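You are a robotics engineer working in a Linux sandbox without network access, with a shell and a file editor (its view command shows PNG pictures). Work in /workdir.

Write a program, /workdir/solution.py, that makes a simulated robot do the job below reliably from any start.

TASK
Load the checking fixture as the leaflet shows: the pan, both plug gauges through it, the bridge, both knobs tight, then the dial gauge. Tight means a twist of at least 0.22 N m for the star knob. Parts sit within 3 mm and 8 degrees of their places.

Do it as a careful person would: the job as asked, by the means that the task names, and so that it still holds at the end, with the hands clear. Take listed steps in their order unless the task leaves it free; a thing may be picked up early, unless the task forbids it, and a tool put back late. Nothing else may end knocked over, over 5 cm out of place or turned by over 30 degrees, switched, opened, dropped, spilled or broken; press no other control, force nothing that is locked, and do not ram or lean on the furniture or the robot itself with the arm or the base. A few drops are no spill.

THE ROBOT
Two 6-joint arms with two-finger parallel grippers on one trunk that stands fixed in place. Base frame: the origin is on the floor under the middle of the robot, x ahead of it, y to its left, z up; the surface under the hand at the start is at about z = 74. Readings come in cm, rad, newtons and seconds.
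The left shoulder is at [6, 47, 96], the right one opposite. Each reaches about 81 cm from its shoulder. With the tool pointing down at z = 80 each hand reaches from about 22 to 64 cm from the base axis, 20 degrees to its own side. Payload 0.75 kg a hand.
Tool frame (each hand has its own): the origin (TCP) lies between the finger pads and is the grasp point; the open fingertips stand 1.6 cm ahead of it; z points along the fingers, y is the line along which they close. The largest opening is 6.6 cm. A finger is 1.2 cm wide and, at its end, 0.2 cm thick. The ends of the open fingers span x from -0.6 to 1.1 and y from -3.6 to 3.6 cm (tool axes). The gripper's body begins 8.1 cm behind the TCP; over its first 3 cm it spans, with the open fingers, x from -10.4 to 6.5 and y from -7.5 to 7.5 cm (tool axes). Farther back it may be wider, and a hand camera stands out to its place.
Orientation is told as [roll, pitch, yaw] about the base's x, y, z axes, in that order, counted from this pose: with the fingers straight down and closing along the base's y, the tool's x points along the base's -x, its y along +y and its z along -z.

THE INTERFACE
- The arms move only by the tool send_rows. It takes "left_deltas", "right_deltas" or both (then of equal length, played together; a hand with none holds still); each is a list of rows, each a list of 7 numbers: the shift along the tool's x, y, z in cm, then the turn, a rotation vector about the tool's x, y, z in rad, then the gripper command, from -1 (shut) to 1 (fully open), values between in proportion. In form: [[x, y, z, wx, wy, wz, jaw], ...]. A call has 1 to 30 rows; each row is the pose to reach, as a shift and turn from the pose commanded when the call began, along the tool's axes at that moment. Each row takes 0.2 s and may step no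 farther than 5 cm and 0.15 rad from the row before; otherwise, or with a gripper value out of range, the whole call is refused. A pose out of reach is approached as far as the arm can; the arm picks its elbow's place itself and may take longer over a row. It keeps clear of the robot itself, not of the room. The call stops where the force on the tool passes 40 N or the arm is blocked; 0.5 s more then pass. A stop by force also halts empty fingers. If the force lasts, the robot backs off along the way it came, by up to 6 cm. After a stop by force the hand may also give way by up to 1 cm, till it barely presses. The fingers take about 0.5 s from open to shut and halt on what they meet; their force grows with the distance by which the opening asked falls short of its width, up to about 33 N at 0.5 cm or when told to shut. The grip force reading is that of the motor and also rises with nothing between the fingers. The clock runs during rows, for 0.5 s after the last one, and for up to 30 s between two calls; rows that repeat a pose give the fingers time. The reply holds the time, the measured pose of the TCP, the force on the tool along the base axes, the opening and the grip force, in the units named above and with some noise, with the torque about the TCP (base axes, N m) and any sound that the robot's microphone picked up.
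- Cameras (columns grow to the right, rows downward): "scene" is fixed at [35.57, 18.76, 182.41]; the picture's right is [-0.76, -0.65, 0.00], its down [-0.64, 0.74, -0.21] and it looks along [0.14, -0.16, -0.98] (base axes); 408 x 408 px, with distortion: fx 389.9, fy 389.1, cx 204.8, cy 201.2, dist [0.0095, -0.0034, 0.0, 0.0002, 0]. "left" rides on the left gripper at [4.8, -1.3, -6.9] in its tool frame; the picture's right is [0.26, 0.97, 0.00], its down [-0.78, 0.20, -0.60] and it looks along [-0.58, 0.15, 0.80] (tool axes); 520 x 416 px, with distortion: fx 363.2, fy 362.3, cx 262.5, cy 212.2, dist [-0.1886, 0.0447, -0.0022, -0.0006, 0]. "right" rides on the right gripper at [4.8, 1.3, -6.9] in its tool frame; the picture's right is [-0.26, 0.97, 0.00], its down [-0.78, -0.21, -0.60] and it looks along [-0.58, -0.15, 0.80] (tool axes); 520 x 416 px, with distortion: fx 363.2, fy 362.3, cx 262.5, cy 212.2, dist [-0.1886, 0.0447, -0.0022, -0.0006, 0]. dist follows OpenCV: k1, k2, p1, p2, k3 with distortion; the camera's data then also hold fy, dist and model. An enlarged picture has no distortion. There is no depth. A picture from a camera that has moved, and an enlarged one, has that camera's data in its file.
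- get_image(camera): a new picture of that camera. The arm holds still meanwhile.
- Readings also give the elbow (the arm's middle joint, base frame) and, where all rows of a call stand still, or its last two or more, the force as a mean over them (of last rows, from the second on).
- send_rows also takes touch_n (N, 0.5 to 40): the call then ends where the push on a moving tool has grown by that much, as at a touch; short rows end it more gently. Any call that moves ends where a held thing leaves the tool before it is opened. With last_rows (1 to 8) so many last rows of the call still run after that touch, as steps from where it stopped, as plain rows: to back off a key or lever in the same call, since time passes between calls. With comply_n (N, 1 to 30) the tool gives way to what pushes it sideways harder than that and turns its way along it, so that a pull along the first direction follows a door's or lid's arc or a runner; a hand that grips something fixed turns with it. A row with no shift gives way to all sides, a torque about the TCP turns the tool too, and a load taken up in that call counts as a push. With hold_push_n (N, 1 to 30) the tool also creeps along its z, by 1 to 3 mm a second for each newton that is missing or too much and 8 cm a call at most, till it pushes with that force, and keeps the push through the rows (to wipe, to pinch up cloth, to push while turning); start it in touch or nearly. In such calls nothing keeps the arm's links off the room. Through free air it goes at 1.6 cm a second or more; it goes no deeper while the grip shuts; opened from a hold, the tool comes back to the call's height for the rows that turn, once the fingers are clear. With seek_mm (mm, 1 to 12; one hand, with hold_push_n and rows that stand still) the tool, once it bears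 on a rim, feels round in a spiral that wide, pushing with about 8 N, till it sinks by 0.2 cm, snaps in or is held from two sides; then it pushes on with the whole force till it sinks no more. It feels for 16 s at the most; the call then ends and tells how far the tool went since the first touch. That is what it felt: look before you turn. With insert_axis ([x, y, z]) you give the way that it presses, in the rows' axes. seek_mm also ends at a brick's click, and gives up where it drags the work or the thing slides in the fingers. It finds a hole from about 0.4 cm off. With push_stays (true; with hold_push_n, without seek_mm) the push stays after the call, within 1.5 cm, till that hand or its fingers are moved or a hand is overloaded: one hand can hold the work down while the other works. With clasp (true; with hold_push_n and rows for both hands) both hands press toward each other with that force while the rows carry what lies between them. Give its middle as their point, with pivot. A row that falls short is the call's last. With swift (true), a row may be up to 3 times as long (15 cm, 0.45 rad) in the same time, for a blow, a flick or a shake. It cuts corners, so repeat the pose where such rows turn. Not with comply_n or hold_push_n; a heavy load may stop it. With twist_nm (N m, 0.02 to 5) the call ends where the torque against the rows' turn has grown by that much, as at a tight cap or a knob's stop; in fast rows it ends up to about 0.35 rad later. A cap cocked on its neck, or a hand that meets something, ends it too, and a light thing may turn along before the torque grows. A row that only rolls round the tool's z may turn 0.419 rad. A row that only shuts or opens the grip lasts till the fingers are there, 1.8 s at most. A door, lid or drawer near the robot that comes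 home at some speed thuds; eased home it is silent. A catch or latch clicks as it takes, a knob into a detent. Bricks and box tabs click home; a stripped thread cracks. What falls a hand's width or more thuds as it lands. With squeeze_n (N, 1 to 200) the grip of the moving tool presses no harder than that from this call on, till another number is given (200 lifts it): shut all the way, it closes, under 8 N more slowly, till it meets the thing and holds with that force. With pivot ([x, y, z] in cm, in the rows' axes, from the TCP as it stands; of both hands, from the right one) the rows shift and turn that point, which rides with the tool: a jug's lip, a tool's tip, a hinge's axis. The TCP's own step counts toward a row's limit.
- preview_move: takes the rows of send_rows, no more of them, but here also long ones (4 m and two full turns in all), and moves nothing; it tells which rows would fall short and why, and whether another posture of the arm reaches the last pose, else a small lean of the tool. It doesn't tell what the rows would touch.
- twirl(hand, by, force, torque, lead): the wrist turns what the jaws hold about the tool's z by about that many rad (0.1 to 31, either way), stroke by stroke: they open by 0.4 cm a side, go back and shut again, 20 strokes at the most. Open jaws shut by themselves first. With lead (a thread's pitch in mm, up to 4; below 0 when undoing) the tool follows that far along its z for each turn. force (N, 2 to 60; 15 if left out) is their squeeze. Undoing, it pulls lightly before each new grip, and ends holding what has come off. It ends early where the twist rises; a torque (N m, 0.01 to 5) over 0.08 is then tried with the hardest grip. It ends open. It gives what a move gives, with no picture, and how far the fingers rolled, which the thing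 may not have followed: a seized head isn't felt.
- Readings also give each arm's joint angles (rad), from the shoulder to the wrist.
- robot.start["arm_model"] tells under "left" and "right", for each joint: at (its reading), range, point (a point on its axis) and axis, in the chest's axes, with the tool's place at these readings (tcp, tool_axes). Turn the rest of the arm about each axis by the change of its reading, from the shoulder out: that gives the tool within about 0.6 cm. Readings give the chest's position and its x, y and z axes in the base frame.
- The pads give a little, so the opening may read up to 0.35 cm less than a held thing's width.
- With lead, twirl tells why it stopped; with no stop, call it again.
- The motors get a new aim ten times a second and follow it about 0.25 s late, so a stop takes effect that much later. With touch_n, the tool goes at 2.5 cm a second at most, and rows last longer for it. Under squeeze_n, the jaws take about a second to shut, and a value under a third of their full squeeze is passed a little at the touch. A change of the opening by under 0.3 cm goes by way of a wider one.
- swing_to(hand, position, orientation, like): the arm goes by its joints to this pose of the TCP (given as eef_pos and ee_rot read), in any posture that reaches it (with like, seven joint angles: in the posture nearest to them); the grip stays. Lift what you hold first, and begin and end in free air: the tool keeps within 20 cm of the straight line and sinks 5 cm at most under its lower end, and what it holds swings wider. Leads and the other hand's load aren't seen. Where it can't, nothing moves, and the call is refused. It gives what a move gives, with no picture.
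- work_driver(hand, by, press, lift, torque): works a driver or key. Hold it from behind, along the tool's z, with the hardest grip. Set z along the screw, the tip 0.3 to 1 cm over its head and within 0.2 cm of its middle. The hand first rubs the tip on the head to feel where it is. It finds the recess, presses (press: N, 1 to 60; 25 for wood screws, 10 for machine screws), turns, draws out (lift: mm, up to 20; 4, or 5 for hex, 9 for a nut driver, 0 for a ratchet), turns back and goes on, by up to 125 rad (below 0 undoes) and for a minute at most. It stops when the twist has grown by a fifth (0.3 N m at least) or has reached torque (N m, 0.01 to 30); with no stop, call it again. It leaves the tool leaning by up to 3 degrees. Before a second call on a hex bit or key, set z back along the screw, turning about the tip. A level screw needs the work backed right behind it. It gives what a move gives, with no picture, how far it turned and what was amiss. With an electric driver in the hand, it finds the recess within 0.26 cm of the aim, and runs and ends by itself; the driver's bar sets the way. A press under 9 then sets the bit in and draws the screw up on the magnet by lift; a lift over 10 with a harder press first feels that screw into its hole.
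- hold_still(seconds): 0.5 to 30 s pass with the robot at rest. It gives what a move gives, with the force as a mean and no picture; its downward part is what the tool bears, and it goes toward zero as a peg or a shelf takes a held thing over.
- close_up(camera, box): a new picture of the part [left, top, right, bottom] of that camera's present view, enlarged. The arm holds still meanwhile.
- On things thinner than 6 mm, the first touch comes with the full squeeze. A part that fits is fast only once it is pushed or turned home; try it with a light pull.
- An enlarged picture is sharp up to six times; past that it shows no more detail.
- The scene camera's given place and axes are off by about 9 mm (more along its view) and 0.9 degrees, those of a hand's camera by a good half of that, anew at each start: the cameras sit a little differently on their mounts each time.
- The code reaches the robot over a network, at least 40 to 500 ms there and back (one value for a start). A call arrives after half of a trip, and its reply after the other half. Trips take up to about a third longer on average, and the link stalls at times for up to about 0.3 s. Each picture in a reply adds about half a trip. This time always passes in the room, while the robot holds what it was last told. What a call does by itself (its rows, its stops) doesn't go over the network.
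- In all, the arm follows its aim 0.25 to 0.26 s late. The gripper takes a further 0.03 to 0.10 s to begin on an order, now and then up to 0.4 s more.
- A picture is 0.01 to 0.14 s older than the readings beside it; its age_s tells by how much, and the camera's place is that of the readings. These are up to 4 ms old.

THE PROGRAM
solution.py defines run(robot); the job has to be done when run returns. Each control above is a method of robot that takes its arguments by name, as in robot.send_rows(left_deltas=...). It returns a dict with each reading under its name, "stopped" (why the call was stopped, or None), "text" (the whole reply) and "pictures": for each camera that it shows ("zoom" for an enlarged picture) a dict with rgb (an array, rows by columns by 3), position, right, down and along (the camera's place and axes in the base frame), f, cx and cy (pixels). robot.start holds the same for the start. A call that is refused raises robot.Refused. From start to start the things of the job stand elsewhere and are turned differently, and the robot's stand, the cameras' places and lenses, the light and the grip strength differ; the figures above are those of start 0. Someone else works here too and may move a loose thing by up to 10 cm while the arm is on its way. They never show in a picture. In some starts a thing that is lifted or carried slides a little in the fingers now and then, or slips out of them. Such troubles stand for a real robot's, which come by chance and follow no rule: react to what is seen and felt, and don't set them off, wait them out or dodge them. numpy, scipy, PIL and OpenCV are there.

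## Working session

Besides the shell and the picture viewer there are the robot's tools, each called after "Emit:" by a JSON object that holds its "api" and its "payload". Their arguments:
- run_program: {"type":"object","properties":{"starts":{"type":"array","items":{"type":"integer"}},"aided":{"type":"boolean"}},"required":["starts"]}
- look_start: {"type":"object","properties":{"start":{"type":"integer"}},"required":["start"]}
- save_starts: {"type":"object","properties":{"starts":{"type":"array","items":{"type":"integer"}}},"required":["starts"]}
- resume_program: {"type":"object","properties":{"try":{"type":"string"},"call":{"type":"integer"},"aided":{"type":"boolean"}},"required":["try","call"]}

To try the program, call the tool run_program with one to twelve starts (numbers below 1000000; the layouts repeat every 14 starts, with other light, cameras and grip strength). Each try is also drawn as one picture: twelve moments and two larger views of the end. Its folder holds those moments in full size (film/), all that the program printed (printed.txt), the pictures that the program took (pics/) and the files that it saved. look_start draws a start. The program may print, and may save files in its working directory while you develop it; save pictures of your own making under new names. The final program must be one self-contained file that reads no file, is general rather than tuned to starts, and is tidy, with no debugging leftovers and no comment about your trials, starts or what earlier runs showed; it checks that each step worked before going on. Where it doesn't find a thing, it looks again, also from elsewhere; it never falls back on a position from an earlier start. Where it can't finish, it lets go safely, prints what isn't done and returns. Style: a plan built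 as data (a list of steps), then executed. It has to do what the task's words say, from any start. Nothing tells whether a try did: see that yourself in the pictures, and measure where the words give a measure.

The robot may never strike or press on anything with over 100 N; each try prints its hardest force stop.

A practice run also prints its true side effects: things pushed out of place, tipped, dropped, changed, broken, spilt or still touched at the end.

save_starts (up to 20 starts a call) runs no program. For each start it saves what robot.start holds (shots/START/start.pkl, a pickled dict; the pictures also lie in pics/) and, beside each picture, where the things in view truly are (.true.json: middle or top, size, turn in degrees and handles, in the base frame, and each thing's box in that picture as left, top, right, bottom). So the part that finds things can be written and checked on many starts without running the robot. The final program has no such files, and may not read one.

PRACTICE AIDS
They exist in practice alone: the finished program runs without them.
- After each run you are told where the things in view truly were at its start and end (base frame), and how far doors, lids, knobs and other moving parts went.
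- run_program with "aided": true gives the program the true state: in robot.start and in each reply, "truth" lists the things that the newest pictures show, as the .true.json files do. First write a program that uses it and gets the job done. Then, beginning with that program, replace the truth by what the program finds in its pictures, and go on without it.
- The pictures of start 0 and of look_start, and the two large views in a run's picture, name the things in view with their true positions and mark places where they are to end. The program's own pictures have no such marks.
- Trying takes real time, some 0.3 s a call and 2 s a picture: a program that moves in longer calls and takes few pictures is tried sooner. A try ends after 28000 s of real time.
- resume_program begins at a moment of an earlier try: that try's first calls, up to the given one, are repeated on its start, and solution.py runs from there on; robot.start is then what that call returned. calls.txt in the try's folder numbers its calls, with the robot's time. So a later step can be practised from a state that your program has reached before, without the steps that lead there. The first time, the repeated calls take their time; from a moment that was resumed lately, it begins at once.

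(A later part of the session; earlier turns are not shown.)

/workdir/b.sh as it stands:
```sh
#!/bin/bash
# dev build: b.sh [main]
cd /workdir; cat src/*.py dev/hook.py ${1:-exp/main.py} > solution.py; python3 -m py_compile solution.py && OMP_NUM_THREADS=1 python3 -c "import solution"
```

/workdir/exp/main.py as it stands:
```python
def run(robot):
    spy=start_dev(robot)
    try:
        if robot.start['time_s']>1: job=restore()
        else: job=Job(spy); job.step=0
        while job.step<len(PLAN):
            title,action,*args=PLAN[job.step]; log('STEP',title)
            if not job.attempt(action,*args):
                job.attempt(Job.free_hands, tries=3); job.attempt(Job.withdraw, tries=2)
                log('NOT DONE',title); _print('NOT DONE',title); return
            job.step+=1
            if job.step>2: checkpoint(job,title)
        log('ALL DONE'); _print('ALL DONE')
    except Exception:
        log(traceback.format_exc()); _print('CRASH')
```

```bash
cd /workdir && cat dev/hook.py; ls runs shots
```

```text
# ================= dev hooks (not part of the final program)
import pickle, time, os, io, glob, traceback, sys
np.set_printoptions(precision=2, suppress=True, linewidth=200)
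cv2.setNumThreads(1)
G = globals()
class Spy:
    def __init__(s, robot):
        s._r, s.start, s.Refused, s.n, s.t = robot, robot.start, robot.Refused, 0, robot.start.get('time_s', 0)
        s.calls = open('calls_dev.txt', 'w', buffering=1); s.last = robot.start
    def __getattr__(s, name):
        f = getattr(s._r, name)
        def g(**kw):
            s.n += 1
            r = f(**kw)
            if 'time_s' in r and 'left_eef_pos' in r:
                s.t = r['time_s']; s.last = r
                h = kw.get('hand') or ('left' if 'left_deltas' in kw else 'right')
                s.calls.write(f"{s.n} {s.t} {name} {h} n{len(kw.get(h+'_deltas',[]))} p{r[h+'_eef_pos']} F{r[h+'_wrist_force']} T{r[h+'_wrist_torque']} w{r[h+'_gripper_width']} g{r[h+'_grip_force']} q{r[h+'_joint angles']}\n")
                extra = [l for l in r['text'].split('\n') if not l.startswith(('time_s', 'left_', 'right_', 'chest', 'left joints allow', 'right joints allow'))]
                if extra or r['stopped']: log('  !', name, r['stopped'], extra)
            return r
        return g
SPY = None; LOGF = None; PIC = [0]
def log(*a):
    print(f'[{SPY.n} {SPY.t:.0f}s]', *a, file=LOGF)
def overlay(view, bodies, scene):
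    im = (255 * (view.rgb / 255.) ** .75).astype(np.uint8)
    for b in bodies:
        e = Edges(view, b, scene)
        if not len(e.uv): continue
        e.search(4); w = e.match(2.0)[2]
        for p, k in zip(e.uv, w):
            cv2.circle(im, tuple(np.round(p * 16).astype(int).tolist()), 14, (0, 255, 255) if k > .3 else (255, 0, 0), -1, cv2.LINE_AA, 4)
    out = np.zeros((416, im.shape[1], 3), np.uint8); out[:im.shape[0]] = im[:416]
    return out
def shot(tag, views, bodies, scene):
    os.makedirs('dbg', exist_ok=True)
    cv2.imwrite(f'dbg/{SPY.n:04d}_{tag}.jpg', np.hstack([overlay(v, bodies, scene) for v in views])[:, :, ::-1], [1, 90])
class P(pickle.Pickler):
    def persistent_id(s, o):
        if isinstance(o, Spy): return 'SPY'
        return NAMES.get(id(o))
class U(pickle.Unpickler):
    def persistent_load(s, n): return eval(n, G)
NAMES = {}
for _k, _v in list(G.items()):
    if isinstance(_v, (Shape, Kind)) or (isinstance(_v, type) and _v.__module__ == Body.__module__ and _k[0] != '_'):
        NAMES[id(_v)] = _k
        if isinstance(_v, Kind): NAMES[id(_v.shape)] = _k + '.shape'
for _k in SIDES: NAMES[id(FINGERS[_k])] = f'FINGERS[{_k}]'
View.__getstate__ = lambda s: (s.rgb, s.f, s.centre, s.camera, s.tint, s.arms)
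View.__setstate__ = lambda s, st: View.__init__(s, *st)
def dump(name, obj):
    os.makedirs('dbg', exist_ok=True)
    with open(f'dbg/{name}.pkl', 'wb') as f: P(f).dump(obj)
def key_of(r): return '_'.join(f'{x:.0f}' for x in (r['time_s'], *r['left_eef_pos'], *r['right_eef_pos']))
def checkpoint(cell, tag):
    cell.arms[0].rest()
    dump(f'ck_{SPY.n:04d}', (cell, SPY.n, {k: SPY.last[k] for k in ('time_s', 'left_eef_pos', 'right_eef_pos')}))
    log('CHECKPOINT', tag)
def restore():
    cell, SPY.n, _ = U(open(open('/workdir/dev/resume.txt').read().strip(), 'rb')).load()
    log('resumed', _, {k: SPY.start[k] for k in _})
    return cell
def desc(b):
    t = b.pose
    return f'{b.kind.name[:6]} {b.middle} tilt {np.degrees(np.arccos(np.clip(t[2,2],-1,1))):.1f}'
def tw(t):
    x = twist(t); return f'{x[:3]*10}mm {np.degrees(x[3:])}deg'
def after(cls, name):
    def deco(h):
        f = getattr(cls, name)
        def g(self, *a, **k):
            it = h(self, *a, **k); next(it)
            try: r = f(self, *a, **k)
            except Trouble:
                LAST['draw'] = False
                if name in ('inspect', 'check_unmoved'): shot('FAIL' + name, LOOKS[-2:], [a[1]], self.things); log('fail', name, desc(a[1]), LAST.get('score'))
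                raise
            try: it.send(r)
            except StopIteration: pass
            return r
        setattr(cls, name, g)
    return deco
@after(Cell, 'find')
def _(c, kind, ov, arm=None):
    r = yield
    log('find', kind.name, desc(c.things[-1]) if r else 'NONE')
@after(Cell, 'sight')
def _(c, arm, rough):
    r = yield
    if not r: log('sight failed', arm.name)
@after(Cell, 'calibrate')
def _(c, hand):
    yield
    arm = c.arms[HANDS.index(hand)]
    res = np.array([twist(inv(seen) @ (arm.mount if q is None else arm.tool_at(q + arm.offsets) @ arm.mount)) for q, seen, w in arm.sightings])
    chi = [float(np.square(w @ r).sum().round()) * (-1 if q is None else 1) for r, (q, _, w) in zip(res, arm.sightings)]
    e = arm.errors; log('calibrated', arm.name, 'base', e[:3], np.degrees(e[3:6]), 'off', np.degrees(e[6:12]), 'mount', e[12:15], np.degrees(e[15:]), 'chi', chi)
@after(Handler, 'inspect')
def _(c, arm, part, toward=None):
    b = part.middle
    views = yield
    log('inspect', arm.name, desc(part), 'moved', part.middle - b, f'low {part.lowest - TABLE:.2f} score {agreement(views, part, c.things):.2f}')
    shot('inspect', views, [part], c.things)
@after(Route, 'first')
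def _(r):
    yield
    def d(x):
        T = r.tool(x); g = r.grips[x[3]]
        return f'{HANDS[x[1]][0]}@{x[0] if x[0] < r.source else "s" + str(x[0] - r.source)}({T[0,3]:.0f},{T[1,3]:.0f}) lean{np.degrees(np.arccos(np.clip(-T[2,2],-1,1))):.0f} a{np.degrees(np.arccos(np.clip(-g[2,2],-1,1))):.0f} o{r.openings[x]-r.widths[x[3]]:.1f} c{r.costs[x]:.1f}'
    log('route', r.part.kind.name[:6], f'{r.total:.1f}', ' > '.join(map(d, r.easiest()[1])))
@after(Handler, 'pick')
def _(c, route, choice):
    yield
    log('picked', route.part.kind.name, 'width', c.arms[choice[1]].width, 'of', route.widths[choice[3]])
LOOKS = []; LAST = {}
@after(Handler, 'check_unmoved')
def _(*a):
    yield
@after(Cell, 'look')
def _(c, *a, **k):
    v = yield
    LOOKS.append(v); del LOOKS[:-4]
_agreement = agreement
def agreement(views, body, scene):
    s = _agreement(views, body, scene); LAST['score'] = s
    if LAST.get('draw'): LAST['im'] = [overlay(v, [body], scene) for v in views]
    return s
def save(tag, ims):
    os.makedirs('dbg', exist_ok=True); cv2.imwrite(f'dbg/{SPY.n:04d}_{tag}.jpg', np.hstack(ims)[:, :, ::-1], [1, 90])
@after(Handler, 'gauge_grip')
def _(c, arm, watcher):
    part = arm.held; b = inv(arm.grip.pose) @ part.pose; LAST['draw'] = True
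    ok = yield
    LAST['draw'] = False
    log('gauge', 'W' if watcher else 'S', desc(part), f"score {LAST['score']:.2f}", 'change', tw(inv(arm.grip.pose) @ part.pose @ inv(b)) if ok else 'REJECTED')
    save('gauge', LAST['im'])
@after(Handler, 'locate')
def _(c, part, cams):
    b = part.middle
    yield
    log('located', desc(part), 'in fixture', apply(inv(c.fixture.pose), part.pose[:3, 3]), 'moved', part.middle - b, f"score {LAST['score']:.2f}")
    shot('locate', LOOKS[-len(cams):], [part], c.things)
@after(Arm, 'settle')
def _(arm, goal, point, within=0):
    n = SPY.n
    yield
    log('settle', SPY.n - n, (apply(arm.tool.pose, point) - apply(goal, point)) * 10)
@after(Arm, 'spin')
def _(arm, axis, point, by, pace, **k):
    q0, w0 = arm.q, arm.width
    r = yield
    log(f'spin {by:.2f} went {arm.q[5] - q0[5]:.3f} lag5 {np.degrees(arm.reading - arm.aim)[5]:.2f} T', arm.torque, 'F', SPY.last[arm.name + '_wrist_force'], 'w', w0, arm.width)
@after(Job, 'stroke')
def _(c, centre):
    arm, tools, axis = yield
    log('stroke', arm.name, (len(tools) - 1) * 10, axis, 'lean', np.degrees(np.arccos(-tools[[0, len(tools) // 2, -1], 2, 2])))
@after(Job, 'sits')
def _(c, part, name, lower=0.0):
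    r = yield
    d = part.middle - apply(c.seat(name), part.shape.centre) + EZ * lower
    if np.linalg.norm(d) < 3: log('sits', name, r, d * 10)
_print = print
def print(*a, **k):
    if 'file' in k or LOGF is None or LOGF is sys.stdout: return _print(*a, **k)
    log('PRINT', *a)
@after(Arm, 'trim')
def _(arm, goal, point, within, lever=1.0):
    n = SPY.n
    yield
    q = arm.q.copy(); q[1] = arm.solve(goal, point, lever=lever)[1]; t = arm.tool_at(q)
    log('trim', SPY.n - n, 'calls; miss', (apply(t, point) - apply(goal, point)) * 10, np.degrees(rotvec(t[:3, :3] @ goal[:3, :3].T)), f'above {(apply(arm.tool.pose, point) - apply(goal, point))[2]:.2f}')
@after(Handler, 'press_down')
def _(c, arm, goal, point, entry, lever):
    n = SPY.n; PRESS[:] = [goal, point]
    r = yield
    PRESS.clear(); log('press', SPY.n - n, f'calls; above {r:.2f} off', (apply(arm.tool.pose, point) - apply(goal, point)) * 10, np.degrees(rotvec(arm.tool.pose[:3, :3] @ goal[:3, :3].T)), 'F', SPY.last[arm.name + '_wrist_force'])
@after(Arm, 'follow')
def _(arm, path, learn=True):
    q0 = arm.q
    yield
    SPY.calls.write(f'     moved {np.degrees(path[-1] - q0)} miss {np.degrees(arm.q - path[-1])} lag {np.degrees(arm.reading - arm.aim)}\n')
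PRESS = []
@after(Arm, 'urge')
def _(arm, q, moving):
    q0 = arm.q
    yield
    SPY.calls.write(f'     urged {np.degrees(q - q0)} went {np.degrees(arm.q - q0)} lag {np.degrees(arm.reading - arm.aim)}\n')
    if PRESS:
        goal, point = PRESS
        SPY.calls.write(f"     P {SPY.n} {(apply(arm.tool.pose, point) - apply(goal, point)) * 10} {np.degrees(rotvec(arm.tool.pose[:3, :3] @ goal[:3, :3].T))} Fz {SPY.last[arm.name + '_wrist_force'][2]}\n")
def truth(name):
    return [(t['centre'], t['yaw'], t['tilt']) + tuple((k, v) for k, v in t.items() if k not in ('name', 'centre', 'yaw', 'tilt', 'size', 'box', 'foot_top_z')) for t in SPY.last.get('truth', []) if name in t['name']]
def start_dev(robot):
    global SPY, LOGF
    SPY = Spy(robot); LOGF = open('log.txt', 'w', buffering=1)
    return SPY
runs:
002_start1
003_start10
004_start2
004_start5
004_start7
004_start9
005_start1
005_start12
005_start5
005_start9
006_start1
007_start0
007_start10
007_start7
008_start14
008_start16
008_start17
008_start18
008_start20
008_start21
008_start25
008_start7
009_start18
009_start20
010_start18
011_start18
012_start1
012_start11
012_start18
012_start20

shots:
0
1
10
11
12
13
2
3
4
5
6
7
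8
9
```

```bash
cd /workdir && ./b.sh && echo ok && nproc && free -m
```

```text
ok
2
               total        used        free      shared  buff/cache   available
Mem:            3987         367        3483          13         358        3619
Swap:              0           0           0
```

Emit:
{"api": "run_program", "payload": {"starts": [1,3,6,8]}}

```text
start 1: the program ran to its end; ended at 820 s after 530 calls; force stops 0; side effects: none; picture: runs/013_start1/film.png
truly, at the start (base frame, cm): cover pan middle [45.4, 20.8, 75.4], turned -18.0 degrees; round plug gauge middle [40.7, 4.5, 76.2], turned -67.0 degrees; square plug gauge middle [55.7, -16.0, 76.2], turned 92.0 degrees; clamp bridge middle [55.2, 34.4, 74.6], turned -162.0 degrees; dial gauge middle [43.9, -18.1, 75.3], turned -105.0 degrees; star knob middle [43.1, -29.1, 75.0], turned 146.0 degrees; star knob middle [52.5, -27.4, 76.6], turned -158.0 degrees
truly, at the end (base frame, cm): cover pan middle [52.0, -1.0, 78.6], turned -90.0 degrees; round plug gauge middle [49.2, 3.5, 78.4], turned 23.0 degrees; square plug gauge middle [54.8, -5.5, 78.4], turned 0.0 degrees; clamp bridge middle [52.0, -1.0, 80.8], turned 90.0 degrees; dial gauge middle [43.9, -18.1, 75.3], turned -105.0 degrees; star knob middle [52.0, 9.6, 82.1], turned 5.0 degrees; star knob middle [52.5, -27.4, 76.6], turned -158.0 degrees
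NOT DONE run the left knob down

start 3: the program ran to its end; ended at 2270 s after 1537 calls; force stops 25, the hardest at 40 N; side effects: none; picture: runs/013_start3/film.png
truly, at the start (base frame, cm): cover pan middle [37.3, 26.8, 75.4], turned 137.0 degrees; round plug gauge middle [63.1, -28.0, 76.2], turned 139.0 degrees; square plug gauge middle [34.5, -34.6, 76.2], turned -138.0 degrees; clamp bridge middle [45.7, 13.8, 74.6], turned -177.0 degrees; dial gauge middle [45.3, -20.9, 76.3], turned -162.0 degrees; star knob middle [63.0, -43.5, 75.0], turned 54.0 degrees; star knob middle [50.4, -35.4, 76.6], turned 90.0 degrees
truly, at the end (base frame, cm): cover pan middle [52.0, -6.0, 78.6], turned -90.0 degrees; round plug gauge middle [49.2, -1.5, 78.5], turned 144.0 degrees; square plug gauge middle [54.8, -10.5, 78.4], turned 0.0 degrees; clamp bridge middle [52.1, -6.0, 80.6], turned 90.0 degrees; dial gauge middle [52.0, -6.0, 80.5], turned 143.0 degrees; star knob middle [52.0, -16.6, 82.1], turned -131.0 degrees; star knob middle [52.0, 4.6, 82.3], turned -98.0 degrees
ALL DONE

start 6: the program ran to its end; ended at 810 s after 489 calls; force stops 0; side effects: none; picture: runs/013_start6/film.png
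truly, at the start (base frame, cm): cover pan middle [44.1, 24.8, 75.4], turned 85.0 degrees; round plug gauge middle [34.1, -26.4, 76.2], turned -8.0 degrees; square plug gauge middle [38.0, -13.9, 76.2], turned -46.0 degrees; clamp bridge middle [59.3, 33.7, 74.6], turned -105.0 degrees; dial gauge middle [59.4, -27.3, 76.1], turned 75.0 degrees; star knob middle [66.4, -32.3, 75.0], turned -87.0 degrees; star knob middle [68.2, -20.0, 75.0], turned -88.0 degrees
truly, at the end (base frame, cm): cover pan middle [52.0, -1.0, 78.6], turned -90.0 degrees; round plug gauge middle [49.2, 3.5, 78.4], turned -125.0 degrees; square plug gauge middle [54.8, -5.5, 78.4], turned 91.0 degrees; clamp bridge middle [52.0, -1.0, 80.8], turned -90.0 degrees; dial gauge middle [59.4, -27.3, 76.1], turned 75.0 degrees; star knob middle [52.0, 9.6, 82.1], turned -103.0 degrees; star knob middle [68.2, -20.0, 75.0], turned -88.0 degrees
NOT DONE run the left knob down

start 8: the program ran to its end; ended at 915 s after 580 calls; force stops 0; side effects: none; picture: runs/013_start8/film.png
truly, at the start (base frame, cm): cover pan middle [44.2, 31.7, 75.4], turned 100.0 degrees; round plug gauge middle [47.3, -16.2, 76.2], turned -116.0 degrees; square plug gauge middle [64.2, -30.0, 76.2], turned 85.0 degrees; clamp bridge middle [63.7, 38.2, 74.6], turned -39.0 degrees; dial gauge middle [37.6, -31.2, 75.3], turned -171.0 degrees; star knob middle [62.3, -21.9, 75.0], turned -42.0 degrees; star knob middle [51.3, -32.1, 76.6], turned -155.0 degrees
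truly, at the end (base frame, cm): cover pan middle [52.0, -0.9, 78.6], turned -90.0 degrees; round plug gauge middle [49.2, 3.5, 78.4], turned -80.0 degrees; square plug gauge middle [54.8, -5.5, 78.4], turned 90.0 degrees; clamp bridge middle [52.0, -0.9, 80.9], turned -90.0 degrees; dial gauge middle [37.6, -31.2, 75.3], turned -171.0 degrees; star knob middle [62.3, -21.9, 75.0], turned -42.0 degrees; star knob middle [52.0, 9.6, 82.1], turned 96.0 degrees
NOT DONE run the left knob down
```

```bash
cd /workdir; cut -c1-230 runs/013_start1/log.txt
```

```text
[0 0s] STEP find the fixture
[6 12s] find fixture fixtur [53.55 -2.07 78.3 ] tilt 0.0
[9 12s] find leaflet leafle [84.72 -4.02 87.3 ] tilt 0.0
[10 12s] find rack rack [ 54.65 -30.55  76.8 ] tilt 0.0
[11 12s] find bridge bridge [56.66 33.33 74.59] tilt 0.0
[12 12s] find pan pan [46.91 19.66 75.4 ] tilt 0.0
[13 12s] find round plug gauge round  [42.27  3.42 76.21] tilt 1.6
[14 12s] find square plug gauge square [ 57.32 -17.09  76.21] tilt 1.1
[15 12s] find star knob star k [ 54.21 -28.43  76.6 ] tilt 0.3
[17 12s] find star knob star k [ 44.78 -30.2   75.  ] tilt 0.8
[18 12s] find dial gauge dial g [ 45.46 -19.22  75.32] tilt 66.6
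[18 12s] STEP calibrate the left arm
[41 72s] STEP calibrate the right arm
[66 128s] CHECKPOINT calibrate the right arm
[66 128s] STEP get all parts within reach
[66 128s] route pan 0.8 l@s0(45,15) lean16 a16 o1.8 c0.3 > l@0(49,-2) lean16 a16 o1.8 c0.5
[66 128s] route round  0.8 l@s0(42,4) lean21 a20 o1.8 c0.1 > l@0(51,2) lean20 a20 o0.7 c0.7
[66 128s] route square 1.0 r@s0(57,-17) lean21 a20 o1.8 c0.1 > r@0(56,-7) lean20 a20 o1.2 c0.8
[66 128s] route bridge 0.9 l@s0(56,33) lean36 a36 o1.8 c0.5 > l@0(54,-1) lean36 a36 o1.8 c0.4
[66 128s] route star k 1.3 r@s0(54,-28) lean40 a40 o1.8 c0.5 > r@0(53,8) lean40 a40 o1.8 c0.8
[66 128s] route star k 1.2 r@s0(44,-30) lean41 a40 o1.8 c0.5 > r@0(53,8) lean40 a40 o1.8 c0.8
[66 128s] route star k 0.1 r@s0(54,-28) lean10 a10 o1.8 c0.0 > r@0(54,-13) lean10 a10 o1.8 c0.0
[66 128s] route dial g 1.4 r@s0(43,-18) lean39 a30 o1.8 c1.3 > r@0(53,-2) lean30 a30 o1.8 c0.1
[67 132s] CHECKPOINT get all parts within reach
[67 132s] STEP seat the pan
[67 132s] route pan 0.8 l@s0(45,15) lean16 a16 o1.8 c0.3 > l@0(49,-2) lean16 a16 o1.8 c0.5
[73 142s] inspect left pan [47.01 19.71 75.4 ] tilt 0.0 moved [ 0.1   0.05 -0.  ] low -0.00 score 0.54
[73 142s] route pan 0.8 l@s0(46,15) lean16 a16 o1.8 c0.3 > l@0(49,-2) lean16 a16 o1.8 c0.5
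[81 154s] settle 2 [-0.71  0.24 -1.04]
[87 159s] gauge S pan [46.14 20.14 78.19] tilt 25.1 score 0.37 change [10.99  1.18 11.64]mm [  1.24 -25.57   2.09]deg
[87 159s] picked pan width 0.14 of 0.2
[87 159s] route pan 1.8 l@2(36,-0) lean10 a10 o1.8 c0.1 > r@2(36,-2) lean8 a8 o1.8 c0.1 > r@0(49,-3) lean8 a8 o1.8 c0.4
[92 169s] gauge S pan [31.04 -0.93 80.43] tilt 29.5 score 0.40 change [-14.5   -2.17   0.37]mm [-4.6  28.39 -1.18]deg
[92 169s] route pan 0.4 l@0(49,-2) lean19 a19 o1.8 c0.4
[100 185s] gauge W pan [53.72 -1.63 85.46] tilt 5.9 score 0.56 change [-0.13  1.57 -6.63]mm [ 4.23 -3.73 -1.99]deg
[100 185s] route pan 0.7 l@0(49,-2) lean15 a15 o1.8 c0.7
[106 191s] gauge W pan [54.04 -2.52 82.3 ] tilt 1.5 score 0.58 change [ 0.44 -0.02  0.9 ]mm [-0.08  0.17  0.04]deg
[107 193s] trim 1 calls; miss [ 0.34 -0.31  0.14] [ 0.88  0.84 -0.12] above 3.22
[132 217s] press 25 calls; above -0.11 off [ 0.04  0.58 -1.14] [1.47 1.17 0.16] F [4.4, -3.8, 3.7]
[138 222s] located pan [53.56 -2.15 78.51] tilt 0.3 in fixture [ 0.01 -0.08  3.11] moved [-0.06 -0.06  0.03] score 0.58
[138 222s] sits pan True [ 0.05 -0.82 -0.69]
[139 223s] CHECKPOINT seat the pan
[139 223s] STEP put the round plug gauge through the pan
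[139 223s] route round  0.8 l@s0(42,4) lean21 a20 o1.8 c0.1 > l@0(51,2) lean20 a20 o0.7 c0.7
[145 235s] inspect left round  [42.28  3.5  76.11] tilt 0.7 moved [ 0.01  0.08 -0.1 ] low -0.09 score 0.65
[145 235s] route round  0.8 l@s0(42,4) lean20 a20 o1.8 c0.1 > l@0(51,2) lean20 a20 o0.7 c0.7
[157 257s] settle 6 [ 1.56 -1.47  1.69]
[163 262s] gauge S round  [42.76  3.05 80.84] tilt 1.6 score 0.47 change [-1.52 -0.04  0.27]mm [ 0.99  0.2  -0.37]deg
[163 262s] picked round plug gauge width 1.66 of 1.78
[163 262s] route round  0.5 l@0(51,2) lean18 a18 o1.2 c0.5
[170 274s] gauge W round  [50.98  1.54 83.38] tilt 2.9 score 0.63 change [ 2.35 -0.22  3.97]mm [-0.09  2.12  0.64]deg
[170 274s] route round  0.3 l@0(51,2) lean20 a20 o1.2 c0.3
[176 279s] gauge W round  [50.52  2.39 80.6 ] tilt 0.2 score 0.66 change [0.23 0.41 0.5 ]mm [-2.13  0.2  -5.97]deg
[182 285s] gauge W round  [50.83  2.41 80.37] tilt 1.0 score 0.69 change [ 0.11 -0.31  0.41]mm [-1.64 -0.02 -3.6 ]deg
[188 290s] gauge W round  [50.85  2.35 80.76] tilt 0.7 score 0.66 change [ 0.04  0.66 -0.62]mm [-2.38  0.08 -6.89]deg
[194 296s] gauge W round  [50.81  2.5  80.59] tilt 0.6 score 0.61 change [-0.13  0.53  0.09]mm [-2.55  0.07 -7.69]deg
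[200 302s] gauge W round  [50.67  2.41 80.37] tilt 0.6 score 0.63 change [ 0.16 -0.03  0.07]mm [-2.44 -0.08 -5.75]deg
[206 308s] gauge W round  [50.74  2.38 80.99] tilt 0.4 score 0.58 change [-0.01  0.29 -0.18]mm [-2.71  0.03 -7.66]deg
[206 308s] PRINT Trying again: the round plug gauge won't go in
[207 309s] route round  0.3 l@0(51,2) lean20 a20 o1.2 c0.3
[212 314s] gauge W round  [50.93  2.15 83.47] tilt 0.9 score 0.66 change [-0.07  0.08  0.21]mm [-2.07  0.21 -4.01]deg
[212 314s] route round  0.2 l@0(51,2) lean20 a20 o1.2 c0.2
[218 320s] gauge W round  [50.7   2.45 80.48] tilt 0.4 score 0.65 change [-0.02  0.38 -0.08]mm [-1.97  0.16 -6.65]deg
[224 325s] gauge W round  [50.75  2.43 80.66] tilt 0.1 score 0.66 change [ 0.02  0.13 -0.01]mm [-2.39  0.06 -6.  ]deg
[230 331s] gauge W round  [50.75  2.54 80.66] tilt 0.0 score 0.65 change [0.03 0.31 0.08]mm [-1.94  0.02 -5.63]deg
[235 336s] trim 5 calls; miss [-0.7   0.78 -0.22] [1.   0.15 2.73] above 1.08
[249 350s] press 14 calls; above 0.02 off [ 0.33 -0.33  0.17] [0.91 0.19 2.71] F [-0.1, 0.3, 6.3]
[255 354s] located round  [50.74  2.39 78.39] tilt 0.4 in fixture [-2.8   4.48  2.19] moved [-0.03  0.05 -0.01] score 0.54
[255 354s] sits round plug True [ 0.08 -0.35  0.06]
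[256 356s] CHECKPOINT put the round plug gauge through the pan
[256 356s] STEP put the square plug gauge through the pan
[256 356s] route square 0.9 r@s0(57,-18) lean21 a20 o1.8 c0.2 > r@0(56,-7) lean20 a20 o1.2 c0.7
[263 375s] inspect right square [ 57.23 -17.13  76.24] tilt 0.2 moved [-0.09 -0.04  0.03] low 0.04 score 0.54
[263 375s] route square 0.8 r@s0(57,-18) lean20 a20 o1.8 c0.2 > r@0(56,-7) lean20 a20 o1.2 c0.7
[274 391s] settle 5 [1.21 0.01 1.08]
[280 396s] gauge S square [ 57.54 -17.25  80.46] tilt 2.0 score 0.40 change [-0.66 -0.02  0.85]mm [-0.29 -1.66  0.43]deg
[280 396s] picked square plug gauge width 1.58 of 1.65
[280 396s] route square 0.7 r@0(56,-7) lean21 a21 o1.2 c0.7
[289 419s] gauge W square [56.45 -6.44 82.03] tilt 5.6 score 0.49 change [ 0.46 -0.39  2.39]mm [2.78 4.16 0.07]deg
[289 419s] route square 1.0 r@0(56,-7) lean17 a17 o1.8 c1.0
[295 425s] gauge W square [56.36 -6.53 79.84] tilt 2.0 score 0.49 change [-0.05  0.55 -0.24]mm [-2.16  0.42 -0.66]deg
[295 425s] trim 0 calls; miss [-0.27 -0.98 -0.03] [-1.96 -0.66 -0.33] above 0.26
[304 435s] press 9 calls; above 0.07 off [0.07 0.03 0.65] [-1.74 -0.71 -0.32] F [-8.4, -10.1, -0.5]
[310 439s] located square [56.32 -6.66 78.29] tilt 3.8 in fixture [ 2.7  -4.74  2.1 ] moved [-0.06 -0.15 -0.2 ] score 0.50
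[310 439s] sits square plug True [-0.48 -1.01 -0.87]
[311 440s] CHECKPOINT put the square plug gauge through the pan
[311 440s] STEP lay the bridge over the studs
[311 440s] route bridge 0.9 l@s0(56,33) lean36 a36 o1.8 c0.5 > l@0(54,-1) lean36 a36 o1.8 c0.4
[317 449s] inspect left bridge [56.83 33.24 74.59] tilt 0.0 moved [ 0.17 -0.09  0.  ] low 0.00 score 0.49
[317 449s] route bridge 0.9 l@s0(56,33) lean36 a36 o1.8 c0.5 > l@0(54,-1) lean36 a36 o1.8 c0.4
[324 462s] settle 1 [0.75 0.65 0.07]
[330 468s] gauge S bridge [56.66 33.27 78.67] tilt 0.4 score 0.64 change [ 0.82 -0.17 -1.35]mm [ 0.38  0.87 -0.07]deg
[330 468s] picked bridge width 2.59 of 2.6
[330 468s] route bridge 0.3 l@0(54,-1) lean35 a35 o1.8 c0.3
[341 499s] gauge W bridge [53.52 -1.85 87.6 ] tilt 3.1 score 0.57 change [-0.79 -0.06  2.44]mm [2.48 0.33 1.99]deg
[341 499s] route bridge 0.5 l@0(54,-1) lean35 a35 o1.8 c0.5
[347 505s] gauge W bridge [53.5  -1.95 83.93] tilt 2.2 score 0.53 change [ 0.52 -0.28 -0.34]mm [-2.22 -0.06 -1.53]deg
[352 511s] trim 5 calls; miss [-1.35  0.73 -0.42] [-0.1   2.7  -0.21] above 1.08
[366 525s] press 14 calls; above 0.16 off [-0.28  0.19  1.63] [-1.08  4.08  0.11] F [9.3, -3.8, 8.2]
[379 544s] inspect right bridge [53.58 -2.03 80.58] tilt 3.6 moved [ 0.03  0.01 -0.17] low 5.91 score 0.60
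[379 544s] located bridge [53.58 -2.03 80.58] tilt 3.6 in fixture [0.07 0.04 5.98] moved [ 0.03  0.01 -0.17] score 0.60
[379 544s] sits bridge True [0.34 0.37 0.  ]
[380 545s] CHECKPOINT lay the bridge over the studs
[380 545s] STEP put the left knob on its stud
[380 545s] route star k 1.3 r@s0(54,-28) lean40 a40 o1.8 c0.5 > r@0(53,8) lean40 a40 o1.8 c0.8
[380 545s] route star k 1.2 r@s0(44,-30) lean41 a40 o1.8 c0.5 > r@0(53,8) lean40 a40 o1.8 c0.8
[380 545s] route star k 1.2 r@s0(44,-30) lean41 a40 o1.8 c0.5 > r@0(53,8) lean40 a40 o1.8 c0.8
[386 555s] inspect right star k [ 44.7  -30.22  74.96] tilt 0.5 moved [-0.08 -0.02 -0.04] low -0.04 score 0.42
[386 555s] route star k 1.2 r@s0(44,-30) lean40 a40 o1.8 c0.5 > r@0(53,8) lean40 a40 o1.8 c0.8
[392 568s] settle 0 [0.97 0.49 1.04]
[398 573s] gauge S star k [ 44.85 -30.1   79.49] tilt 1.2 score 0.35 change [-0.81 -0.04  0.62]mm [-0.42  0.13  0.26]deg
[398 573s] picked star knob width 3.24 of 3.3
[398 573s] route star k 0.4 r@0(53,8) lean41 a41 o1.8 c0.4
[405 588s] gauge W star k [53.27  8.67 86.78] tilt 1.5 score 0.53 change [ 0.53  0.1  -1.14]mm [-0.78 -0.29  0.19]deg
[405 588s] route star k 0.5 r@0(53,8) lean40 a40 o1.8 c0.5
[410 592s] gauge W star k [53.53  8.44 84.62] tilt 0.5 score 0.54 change [-0.35  0.12  0.22]mm [-0.36  0.09 -0.79]deg
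[415 598s] trim 5 calls; miss [-0.95 -0.98 -1.02] [-0.25  0.41  0.97] above 1.72
[428 610s] press 13 calls; above 0.03 off [-0.03  0.38  0.26] [0.3  0.1  0.79] F [-9.8, -12.3, 1.5]
[434 614s] located star k [53.55  8.58 82.82] tilt 0.3 in fixture [ 0.05 10.65  7.83] moved [ 0.04  0.01 -0.09] score 0.50
[434 614s] sits left knob True [ 0.43  0.49 -0.47]
[435 616s] CHECKPOINT put the left knob on its stud
[435 616s] STEP run the left knob down
[435 616s] stroke left 300 [0. 0. 1.] lean [5. 5. 5.]
[444 636s] settle 5 [-0.75 -0.63  2.15]
[448 643s] spin 5.24 went -5.224 lag5 0.88 T [-0.25  0.01  0.02] F [3.7, -2.6, 0.6] w 3.19 3.22
[451 645s] PRINT Trying again: row 1 steps farther than a row can; nothing moved
[451 645s] stroke left 300 [0. 0. 1.] lean [5. 5. 5.]
[456 661s] settle 2 [-0.41  0.42 -1.61]
[460 668s] spin 5.24 went -5.223 lag5 0.93 T [-0.04  0.24  0.03] F [10.9, -9.0, 8.7] w 3.19 3.19
[463 670s] PRINT Trying again: row 1 steps farther than a row can; nothing moved
[463 670s] stroke left 300 [0. 0. 1.] lean [5. 5. 5.]
[468 686s] settle 2 [-1.12  0.25  1.79]
[472 692s] spin 5.24 went -5.225 lag5 0.81 T [-0.45 -0.1   0.03] F [-0.5, 0.6, -0.6] w 3.22 3.22
[475 694s] PRINT Trying again: row 1 steps farther than a row can; nothing moved
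[475 694s] stroke left 300 [0. 0. 1.] lean [5. 5. 5.]
[479 709s] settle 1 [-0.4   0.51  1.32]
[483 716s] spin 5.24 went -5.228 lag5 0.65 T [-0.4   0.06  0.06] F [5.4, -4.1, 4.5] w 3.22 3.19
[486 718s] PRINT Trying again: row 1 steps farther than a row can; nothing moved
[486 718s] stroke left 300 [0. 0. 1.] lean [5. 5. 5.]
[489 732s] settle 0 [-0.16  0.49  1.1 ]
[493 739s] spin 5.24 went -5.229 lag5 0.61 T [-0.01  0.3   0.03] F [3.0, -0.1, 9.7] w 3.19 3.19
[496 741s] PRINT Trying again: row 1 steps farther than a row can; nothing moved
[496 741s] stroke left 300 [0. 0. 1.] lean [5. 5. 5.]
[501 756s] settle 2 [ 0.47 -0.31  0.92]
[505 763s] spin 5.24 went -5.222 lag5 0.95 T [-0.16  0.23  0.05] F [-2.6, 4.1, 1.9] w 3.19 3.22
[508 765s] PRINT Trying again: row 1 steps farther than a row can; nothing moved
[508 765s] stroke left 300 [0. 0. 1.] lean [5. 5. 5.]
[511 779s] settle 0 [-0.68  0.77  0.32]
[515 785s] spin 5.24 went -5.228 lag5 0.59 T [-0.21  0.09  0.06] F [-1.3, 1.2, 5.4] w 3.19 3.19
[518 788s] PRINT Trying again: row 1 steps farther than a row can; nothing moved
[518 788s] stroke left 300 [0. 0. 1.] lean [5. 5. 5.]
[521 802s] settle 0 [0.04 0.98 1.1 ]
[525 809s] spin 5.24 went -5.224 lag5 0.86 T [-0.35 -0.07  0.08] F [-5.1, 4.3, 0.5] w 3.19 3.22
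[528 810s] PRINT Trying again: row 1 steps farther than a row can; nothing moved
[530 820s] NOT DONE run the left knob down
```

```bash
cd /workdir && grep -v "route\|find " runs/013_start3/log.txt | cut -c1-200 | awk 'NR>5' | head -150
```

```text
[67 143s] STEP seat the pan
[73 154s] inspect left pan [37.55 24.58 75.4 ] tilt 0.0 moved [-0.06 -0.15 -0.  ] low -0.00 score 0.58
[79 165s] settle 0 [-1.13  0.34  0.59]
[82 170s]   ! send_rows stopped in row 8 (left hand): the held thing left the tool; the commanded pose is now the measured one ['stopped in row 8 (left hand): the held thing left the tool; the command
[82 170s] PRINT Trying again: the left arm was stopped on its way
[93 182s] inspect left pan [37.63 24.65 75.4 ] tilt 0.0 moved [-0.02 -0.13 -0.  ] low -0.00 score 0.66
[99 194s] settle 0 [-0.7   0.79  0.44]
[105 199s] gauge S pan [37.53 24.47 79.13] tilt 1.4 score 0.62 change [ 0.06 -0.54  0.15]mm [-1.16  0.16 -0.55]deg
[105 199s] picked pan width 0.15 of 0.2
[114 222s] gauge W pan [52.19 -7.62 83.61] tilt 0.7 score 0.59 change [-3.71  0.29  1.08]mm [ 0.49 -0.5   0.12]deg
[120 228s] gauge W pan [52.27 -8.36 80.94] tilt 0.7 score 0.60 change [ 3.63 -0.74 -0.87]mm [0.03 0.41 0.02]deg
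[121 230s] trim 1 calls; miss [ 0.14  0.75 -0.41] [ 0.37  0.2  -0.05] above 0.72
[139 250s] press 18 calls; above -0.07 off [-0.41 -0.06 -0.69] [0.35 0.78 0.01] F [-12.3, 12.0, 1.2]
[145 254s] located pan [52.31 -8.09 78.53] tilt 0.2 in fixture [-0.05  0.06  3.13] moved [-0.06  0.03 -0.1 ] score 0.69
[145 254s] sits pan True [-0.53  0.5  -0.48]
[146 256s] CHECKPOINT seat the pan
[146 256s] STEP put the round plug gauge through the pan
[152 268s] inspect right round  [ 63.42 -30.12  76.17] tilt 0.4 moved [-0.08 -0.   -0.04] low -0.03 score 0.59
[159 284s] settle 1 [ 1.33 -0.21 -0.4 ]
[165 290s] gauge S round  [ 63.34 -30.09  80.18] tilt 1.1 score 0.61 change [-0.87 -0.08  1.22]mm [-0.37  0.06  0.04]deg
[165 290s] picked round plug gauge width 1.63 of 1.78
[174 310s] gauge W round  [49.96 -2.75 84.03] tilt 2.6 score 0.69 change [-0.01  0.33 -1.32]mm [-0.38 -0.13 -1.28]deg
[180 316s] gauge W round  [49.5  -3.53 80.66] tilt 0.3 score 0.60 change [ 0.41 -0.2   0.37]mm [-1.67  0.25 -5.01]deg
[185 323s] trim 5 calls; miss [1.01 1.44 0.34] [1.01 0.11 2.48] above 1.46
[197 336s] press 12 calls; above -0.01 off [-0.05  0.02 -0.08] [0.43 0.82 1.39] F [-8.3, -10.4, 4.0]
[203 340s] located round  [49.54 -3.64 78.32] tilt 0.4 in fixture [-2.82  4.49  2.12] moved [-0.08 -0.02 -0.18] score 0.60
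[203 340s] sits round plug True [-0.21  0.08 -0.65]
[204 342s] CHECKPOINT put the round plug gauge through the pan
[204 342s] STEP put the square plug gauge through the pan
[210 352s] inspect right square [ 34.86 -36.75  76.21] tilt 0.5 moved [-0.19  0.66  0.24] low 0.00 score 0.62
[217 366s] settle 1 [0.19 1.   0.1 ]
[223 371s] gauge S square [ 34.71 -36.37  80.59] tilt 1.0 score 0.46 change [-0.87  0.03  1.2 ]mm [-0.32  0.75 -0.85]deg
[223 371s] picked square plug gauge width 1.6 of 1.65
[233 400s] gauge W square [ 17.08 -68.18  99.65] tilt 10.9 score 0.51 change [-0.28  0.19  4.11]mm [-0.36 -0.4   0.64]deg
[241 419s] gauge W square [ 55.51 -12.59  80.58] tilt 3.0 score 0.52 change [ 0.02 -0.1   4.21]mm [ 1.56 -2.39 -0.48]deg
[247 425s] gauge W square [ 54.88 -12.8   80.55] tilt 4.6 score 0.49 change [-0.05 -0.02  0.12]mm [-0.26 -4.45  0.49]deg
[253 431s] gauge W square [ 55.36 -12.92  79.65] tilt 5.7 score 0.56 change [-1.18 -0.15  3.77]mm [-0.68  5.74  0.91]deg
[259 437s] gauge W square [ 55.02 -12.76  80.7 ] tilt 6.3 score 0.50 change [ 0.9   0.06 -0.82]mm [ 0.77 -5.85 -1.23]deg
[265 444s] gauge W square [ 55.37 -12.72  80.24] tilt 7.1 score 0.56 change [-0.98 -0.22  0.84]mm [-0.96  7.28  1.78]deg
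[271 450s] gauge W square [ 54.78 -12.64  80.77] tilt 6.9 score 0.44 change [ 0.61 -0.36 -0.46]mm [ 1.01 -6.9  -1.54]deg
[271 450s] PRINT Trying again: the square plug gauge won't go in
[277 456s] gauge W square [ 54.99 -12.84  82.35] tilt 3.6 score 0.53 change [0.24 0.49 0.  ]mm [-0.65  3.47  0.5 ]deg
[283 462s] gauge W square [ 54.87 -12.76  80.68] tilt 6.3 score 0.48 change [ 0.26  0.08 -0.61]mm [ 0.6  -6.01 -0.07]deg
[289 468s] gauge W square [ 55.47 -12.65  80.41] tilt 12.7 score 0.47 change [-1.18 -0.11  1.68]mm [-0.61 12.83  0.17]deg
[295 476s] gauge W square [ 54.99 -12.66  80.56] tilt 9.6 score 0.43 change [ 1.15 -0.08 -0.56]mm [ 0.53 -9.79 -1.69]deg
[301 483s] gauge W square [ 55.14 -12.52  80.76] tilt 2.5 score 0.53 change [-0.11 -0.06 -0.15]mm [-0.74  2.43  2.03]deg
[302 485s] trim 1 calls; miss [-0.52 -0.78 -0.12] [-0.99 -2.06 -0.6 ] above 1.24
[313 496s] press 11 calls; above 0.03 off [0.3  0.33 0.31] [-1.02 -2.08 -0.21] F [-2.6, -0.8, 6.8]
[319 501s] located square [ 54.86 -12.62  78.48] tilt 8.0 in fixture [ 2.19 -4.47  2.3 ] moved [-0.22 -0.02  0.04] score 0.66
[319 501s] sits square plug False [-3.01  0.23  1.02]
[327 521s] inspect right square [ 55.19 -12.63  78.36] tilt 0.7 moved [ 0.33 -0.01 -0.13] low 2.15 score 0.35
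[327 521s] sits square plug True [ 0.29  0.12 -0.24]
[328 524s] CHECKPOINT put the square plug gauge through the pan
[328 524s] STEP lay the bridge over the studs
[335 540s] inspect left bridge [46.07 11.62 74.59] tilt 0.0 moved [-0.03 -0.03  0.  ] low 0.00 score 0.64
[341 551s] settle 0 [ 0.07  0.77 -0.95]
[347 556s] gauge S bridge [46.04 11.78 78.81] tilt 0.7 score 0.66 change [-0.46 -0.01  0.01]mm [ 0.02  0.03 -0.15]deg
[347 556s] picked bridge width 2.58 of 2.6
[351 563s] gauge S bridge [28.95  1.84 79.53] tilt 0.6 score 0.44 change [ 0.29 -0.   -0.01]mm [ 0.48 -0.08 -0.03]deg
[353 568s] trim 1 calls; miss [-0.79  0.11  0.  ] [0.06 0.5  0.09] above 1.10
[358 573s] press 5 calls; above 0.05 off [-0.18 -0.32  0.46] [-0.04  0.34  0.14] F [0.3, -0.5, 7.3]
[368 597s] inspect right bridge [28.98  1.9  74.64] tilt 0.4 moved [ 0.02  0.08 -0.  ] low 0.01 score 0.61
[378 615s] settle 4 [ 0.47 -0.76  1.49]
[384 620s] gauge S bridge [29.11  1.61 78.1 ] tilt 1.0 score 0.60 change [0.24 0.17 0.85]mm [ 2.26 -0.32 -0.09]deg
[384 620s] picked bridge width 2.58 of 2.6
[391 632s] gauge W bridge [52.55 -8.25 87.84] tilt 1.1 score 0.62 change [-0.09 -0.25 -0.55]mm [-2.02  0.08  0.68]deg
[397 638s] gauge W bridge [52.35 -8.24 84.14] tilt 0.7 score 0.60 change [0.19 0.37 0.26]mm [ 0.33  0.02 -0.1 ]deg
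[401 644s] trim 4 calls; miss [ 0.16 -0.85 -0.24] [-0.01 -0.66  0.01] above 0.52
[419 663s] press 18 calls; above -0.02 off [ 0.25  0.66 -0.18] [ 0.03 -0.03 -0.19] F [5.7, 2.2, 9.1]
[425 667s] located bridge [52.38 -8.05 80.49] tilt 0.1 in fixture [0.02 0.1  5.88] moved [-0.    0.04 -0.32] score 0.51
[425 667s] sits bridge True [ 0.19  0.95 -0.96]
[426 669s] CHECKPOINT lay the bridge over the studs
[426 669s] STEP put the left knob on its stud
[432 680s] inspect right star k [ 50.76 -37.59  76.48] tilt 0.4 moved [-0.02  0.02 -0.13] low 1.48 score 0.47
[442 698s] settle 4 [-0.8  -0.16  0.54]
[448 704s] gauge S star k [ 50.47 -37.62  80.89] tilt 2.5 score 0.65 change [ 0.09 -0.1   0.39]mm [-3.5  -0.52 -1.7 ]deg
[448 704s] picked star knob width 3.31 of 3.3
[456 720s] gauge W star k [52.14  1.99 86.11] tilt 1.9 score 0.54 change [ 0.09  0.08 -0.84]mm [1.66 0.03 1.19]deg
[462 727s] gauge W star k [52.37  2.55 85.07] tilt 0.7 score 0.50 change [ 0.68  0.05 -0.32]mm [ 0.06  0.37 -0.19]deg
[463 729s] trim 1 calls; miss [0.03 0.01 0.02] [-0.33  0.08 -0.18] above 2.18
[469 736s] press 6 calls; above 0.10 off [-0.22 -0.19  0.96] [-0.69  0.31 -1.1 ] F [-1.6, -2.0, 6.8]
[475 740s] located star k [52.34  2.46 82.77] tilt 0.4 in fixture [-0.01 10.6   7.78] moved [-0.01  0.01 -0.2 ] score 0.45
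[475 740s] sits left knob True [-0.07  0.04 -0.97]
[476 742s] CHECKPOINT put the left knob on its stud
[476 742s] STEP run the left knob down
[476 742s] stroke left 120 [0.28 0.   0.96] lean [19.54 22.   19.81]
[481 762s] settle 1 [-1.23 -0.03 -0.42]
[485 770s] spin 2.09 went -2.442 lag5 0.62 T [-0.09  0.08  0.11] F [-9.1, 9.8, 3.0] w 3.15 3.04
[488 778s] settle 0 [ 0.48 -0.28  0.11]
[491 785s] spin 2.09 went -2.412 lag5 1.14 T [-0.08  0.35  0.12] F [-10.3, 7.5, -5.9] w 3.27 3.23
[496 795s] settle 2 [-0.98  0.12  1.5 ]
[499 801s] spin 2.09 went -2.414 lag5 1.06 T [-0.09  0.13  0.17] F [-13.7, 9.3, -5.1] w 3.23 3.19
[503 810s] settle 1 [-1.57 -0.47  0.45]
[506 817s] spin 2.09 went -2.399 lag5 1.24 T [-0.02  0.26  0.11] F [-10.2, 7.1, -5.0] w 3.23 3.19
[510 826s] settle 1 [-1.06 -0.55  0.5 ]
[513 832s] spin 2.09 went -2.402 lag5 1.33 T [-0.01  0.38  0.07] F [-10.4, 7.6, -4.3] w 3.23 3.19
[522 847s] settle 6 [-1.92  1.68 -1.26]
[525 854s] spin 2.09 went -2.424 lag5 1.18 T [0.06 0.2  0.23] F [-4.7, 3.0, -4.6] w 3.19 3.15
[528 862s] settle 0 [-0.58  0.84  1.45]
[531 869s] spin 2.09 went -2.401 lag5 1.34 T [-0.04  0.35  0.12] F [-8.4, 5.7, -4.9] w 3.23 3.23
[536 879s] settle 2 [-1.94  0.44  0.25]
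[539 885s] spin 2.09 went -2.412 lag5 1.31 T [0.02 0.32 0.13] F [-8.8, 7.0, -3.6] w 3.19 3.19
[543 894s] settle 1 [-0.96  0.72 -0.65]
[546 900s] spin 2.09 went -2.419 lag5 1.17 T [-0.05  0.16  0.13] F [-9.1, 5.9, -4.6] w 3.19 3.19
[551 910s] settle 2 [-0.7  -1.26  2.17]
[554 917s] spin 2.09 went -2.394 lag5 1.09 T [-0.03  0.39  0.09] F [-13.2, 11.1, 0.4] w 3.23 3.19
[558 926s] settle 1 [-0.47 -0.41  1.71]
[562 936s] spin 2.09 went -2.421 lag5 1.14 T [0.05 0.33 0.14] F [-11.2, 7.6, -3.6] w 3.19 3.19
[566 945s] settle 1 [-1.81  0.04  0.92]
[570 955s] spin 2.09 went -2.411 lag5 1.36 T [-0.05  0.28  0.13] F [-12.0, 8.9, -4.7] w 3.23 3.19
[575 965s] settle 2 [-1.19 -0.09  1.49]
[579 976s] spin 2.09 went -2.416 lag5 1.25 T [-0.04  0.33  0.19] F [-8.0, 5.5, 0.1] w 3.23 3.23
[590 996s] inspect left star k [52.38  2.5  82.3 ] tilt 0.7 moved [0.03 0.04 0.07] low 7.30 score 0.50
[591 999s] CHECKPOINT run the left knob down
[591 999s] STEP put the right knob on its stud
[597 1011s] inspect right star k [ 63.33 -45.62  74.86] tilt 0.5 moved [-0.03  0.01 -0.14] low -0.14 score 0.38
[606 1029s] settle 3 [-1.15 -0.05 -0.43]
[612 1034s] gauge S star k [ 63.19 -45.73  79.03] tilt 1.8 score 0.74 change [-0.4  -0.19 -0.75]mm [-2.44  0.74 -0.42]deg
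[612 1034s] picked star knob width 3.27 of 3.3
[619 1043s] gauge W star k [ 52.55 -18.54  87.38] tilt 1.4 score 0.59 change [ 0.12 -0.05 -1.78]mm [-0.53  1.18  0.02]deg
[625 1049s] gauge W star k [ 52.54 -18.65  84.83] tilt 1.8 score 0.61 change [0.25 0.11 0.76]mm [ 0.55 -0.75  0.67]deg
[625 1049s] trim 0 calls; miss [-0.39 -0.67  0.01] [-0.43 -0.67 -0.49] above 1.26
[635 1061s] press 10 calls; above 0.06 off [ 0.24 -0.12  0.56] [-0.41 -0.53  0.  ] F [-4.7, -4.0, 7.5]
[641 1066s] located star k [ 52.37 -18.74  82.82] tilt 0.6 in fixture [ -0.   -10.59   7.83] moved [-0.01  0.   -0.13] score 0.59
[641 1066s] sits right knob True [-0.    0.04 -0.52]
[642 1068s] CHECKPOINT put the right knob on its stud
[642 1068s] STEP tighten the right knob
[642 1068s] stroke right 300 [0. 0. 1.] lean [0. 0. 0.]
[647 1084s] settle 2 [0.72 0.86 2.07]
[651 1091s] spin 5.24 went 5.222 lag5 -0.86 T [-0.03  0.06  0.03] F [3.6, 3.8, 7.9] w 3.27 3.27
[654 1093s] PRINT Trying again: row 1 steps farther than a row can; nothing moved
[654 1093s] stroke right 300 [0. 0. 1.] lean [0. 0. 0.]
[658 1108s] settle 1 [-0.08  0.53  1.53]
[662 1116s] spin 5.24 went 5.225 lag5 -0.81 T [-0.26 -0.02  0.02] F [3.3, 1.1, 4.8] w 3.27 3.27
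[665 1118s] PRINT Trying again: row 1 steps farther than a row can; nothing moved
[665 1118s] stroke right 300 [0. 0. 1.] lean [0. 0. 0.]
[670 1134s] settle 2 [-0.26 -0.75 -1.16]
[674 1141s] spin 5.24 went 5.234 lag5 -0.21 T [0.21 0.12 0.06] F [-6.6, -4.6, 4.3] w 3.27 3.27
[677 1143s] PRINT Trying again: row 1 steps farther than a row can; nothing moved
[677 1143s] stroke right 300 [0. 0. 1.] lean [0. 0. 0.]
[681 1158s] settle 1 [-0.41  0.06 -0.22]
[685 1166s] spin 5.24 went 5.226 lag5 -0.72 T [ 0.03 -0.38  0.03] F [-9.9, -6.6, 2.2] w 3.27 3.27
[688 1168s] PRINT Trying again: row 1 steps farther than a row can; nothing moved
[688 1168s] stroke right 300 [0. 0. 1.] lean [0. 0. 0.]
[691 1182s] settle 0 [-0.28 -0.78  1.26]
[695 1189s] spin 5.24 went 5.227 lag5 -0.51 T [0.2  0.03 0.04] F [-3.8, -3.3, 4.9] w 3.27 3.23
[698 1192s] PRINT Trying again: row 1 steps farther than a row can; nothing moved
[698 1192s] stroke right 300 [0. 0. 1.] lean [0. 0. 0.]
[701 1206s] settle 0 [-1.57 -1.14  1.34]
[705 1213s] spin 5.24 went 5.222 lag5 -0.90 T [-0.15 -0.11  0.05] F [-0.2, -1.0, 2.7] w 3.23 3.19
```

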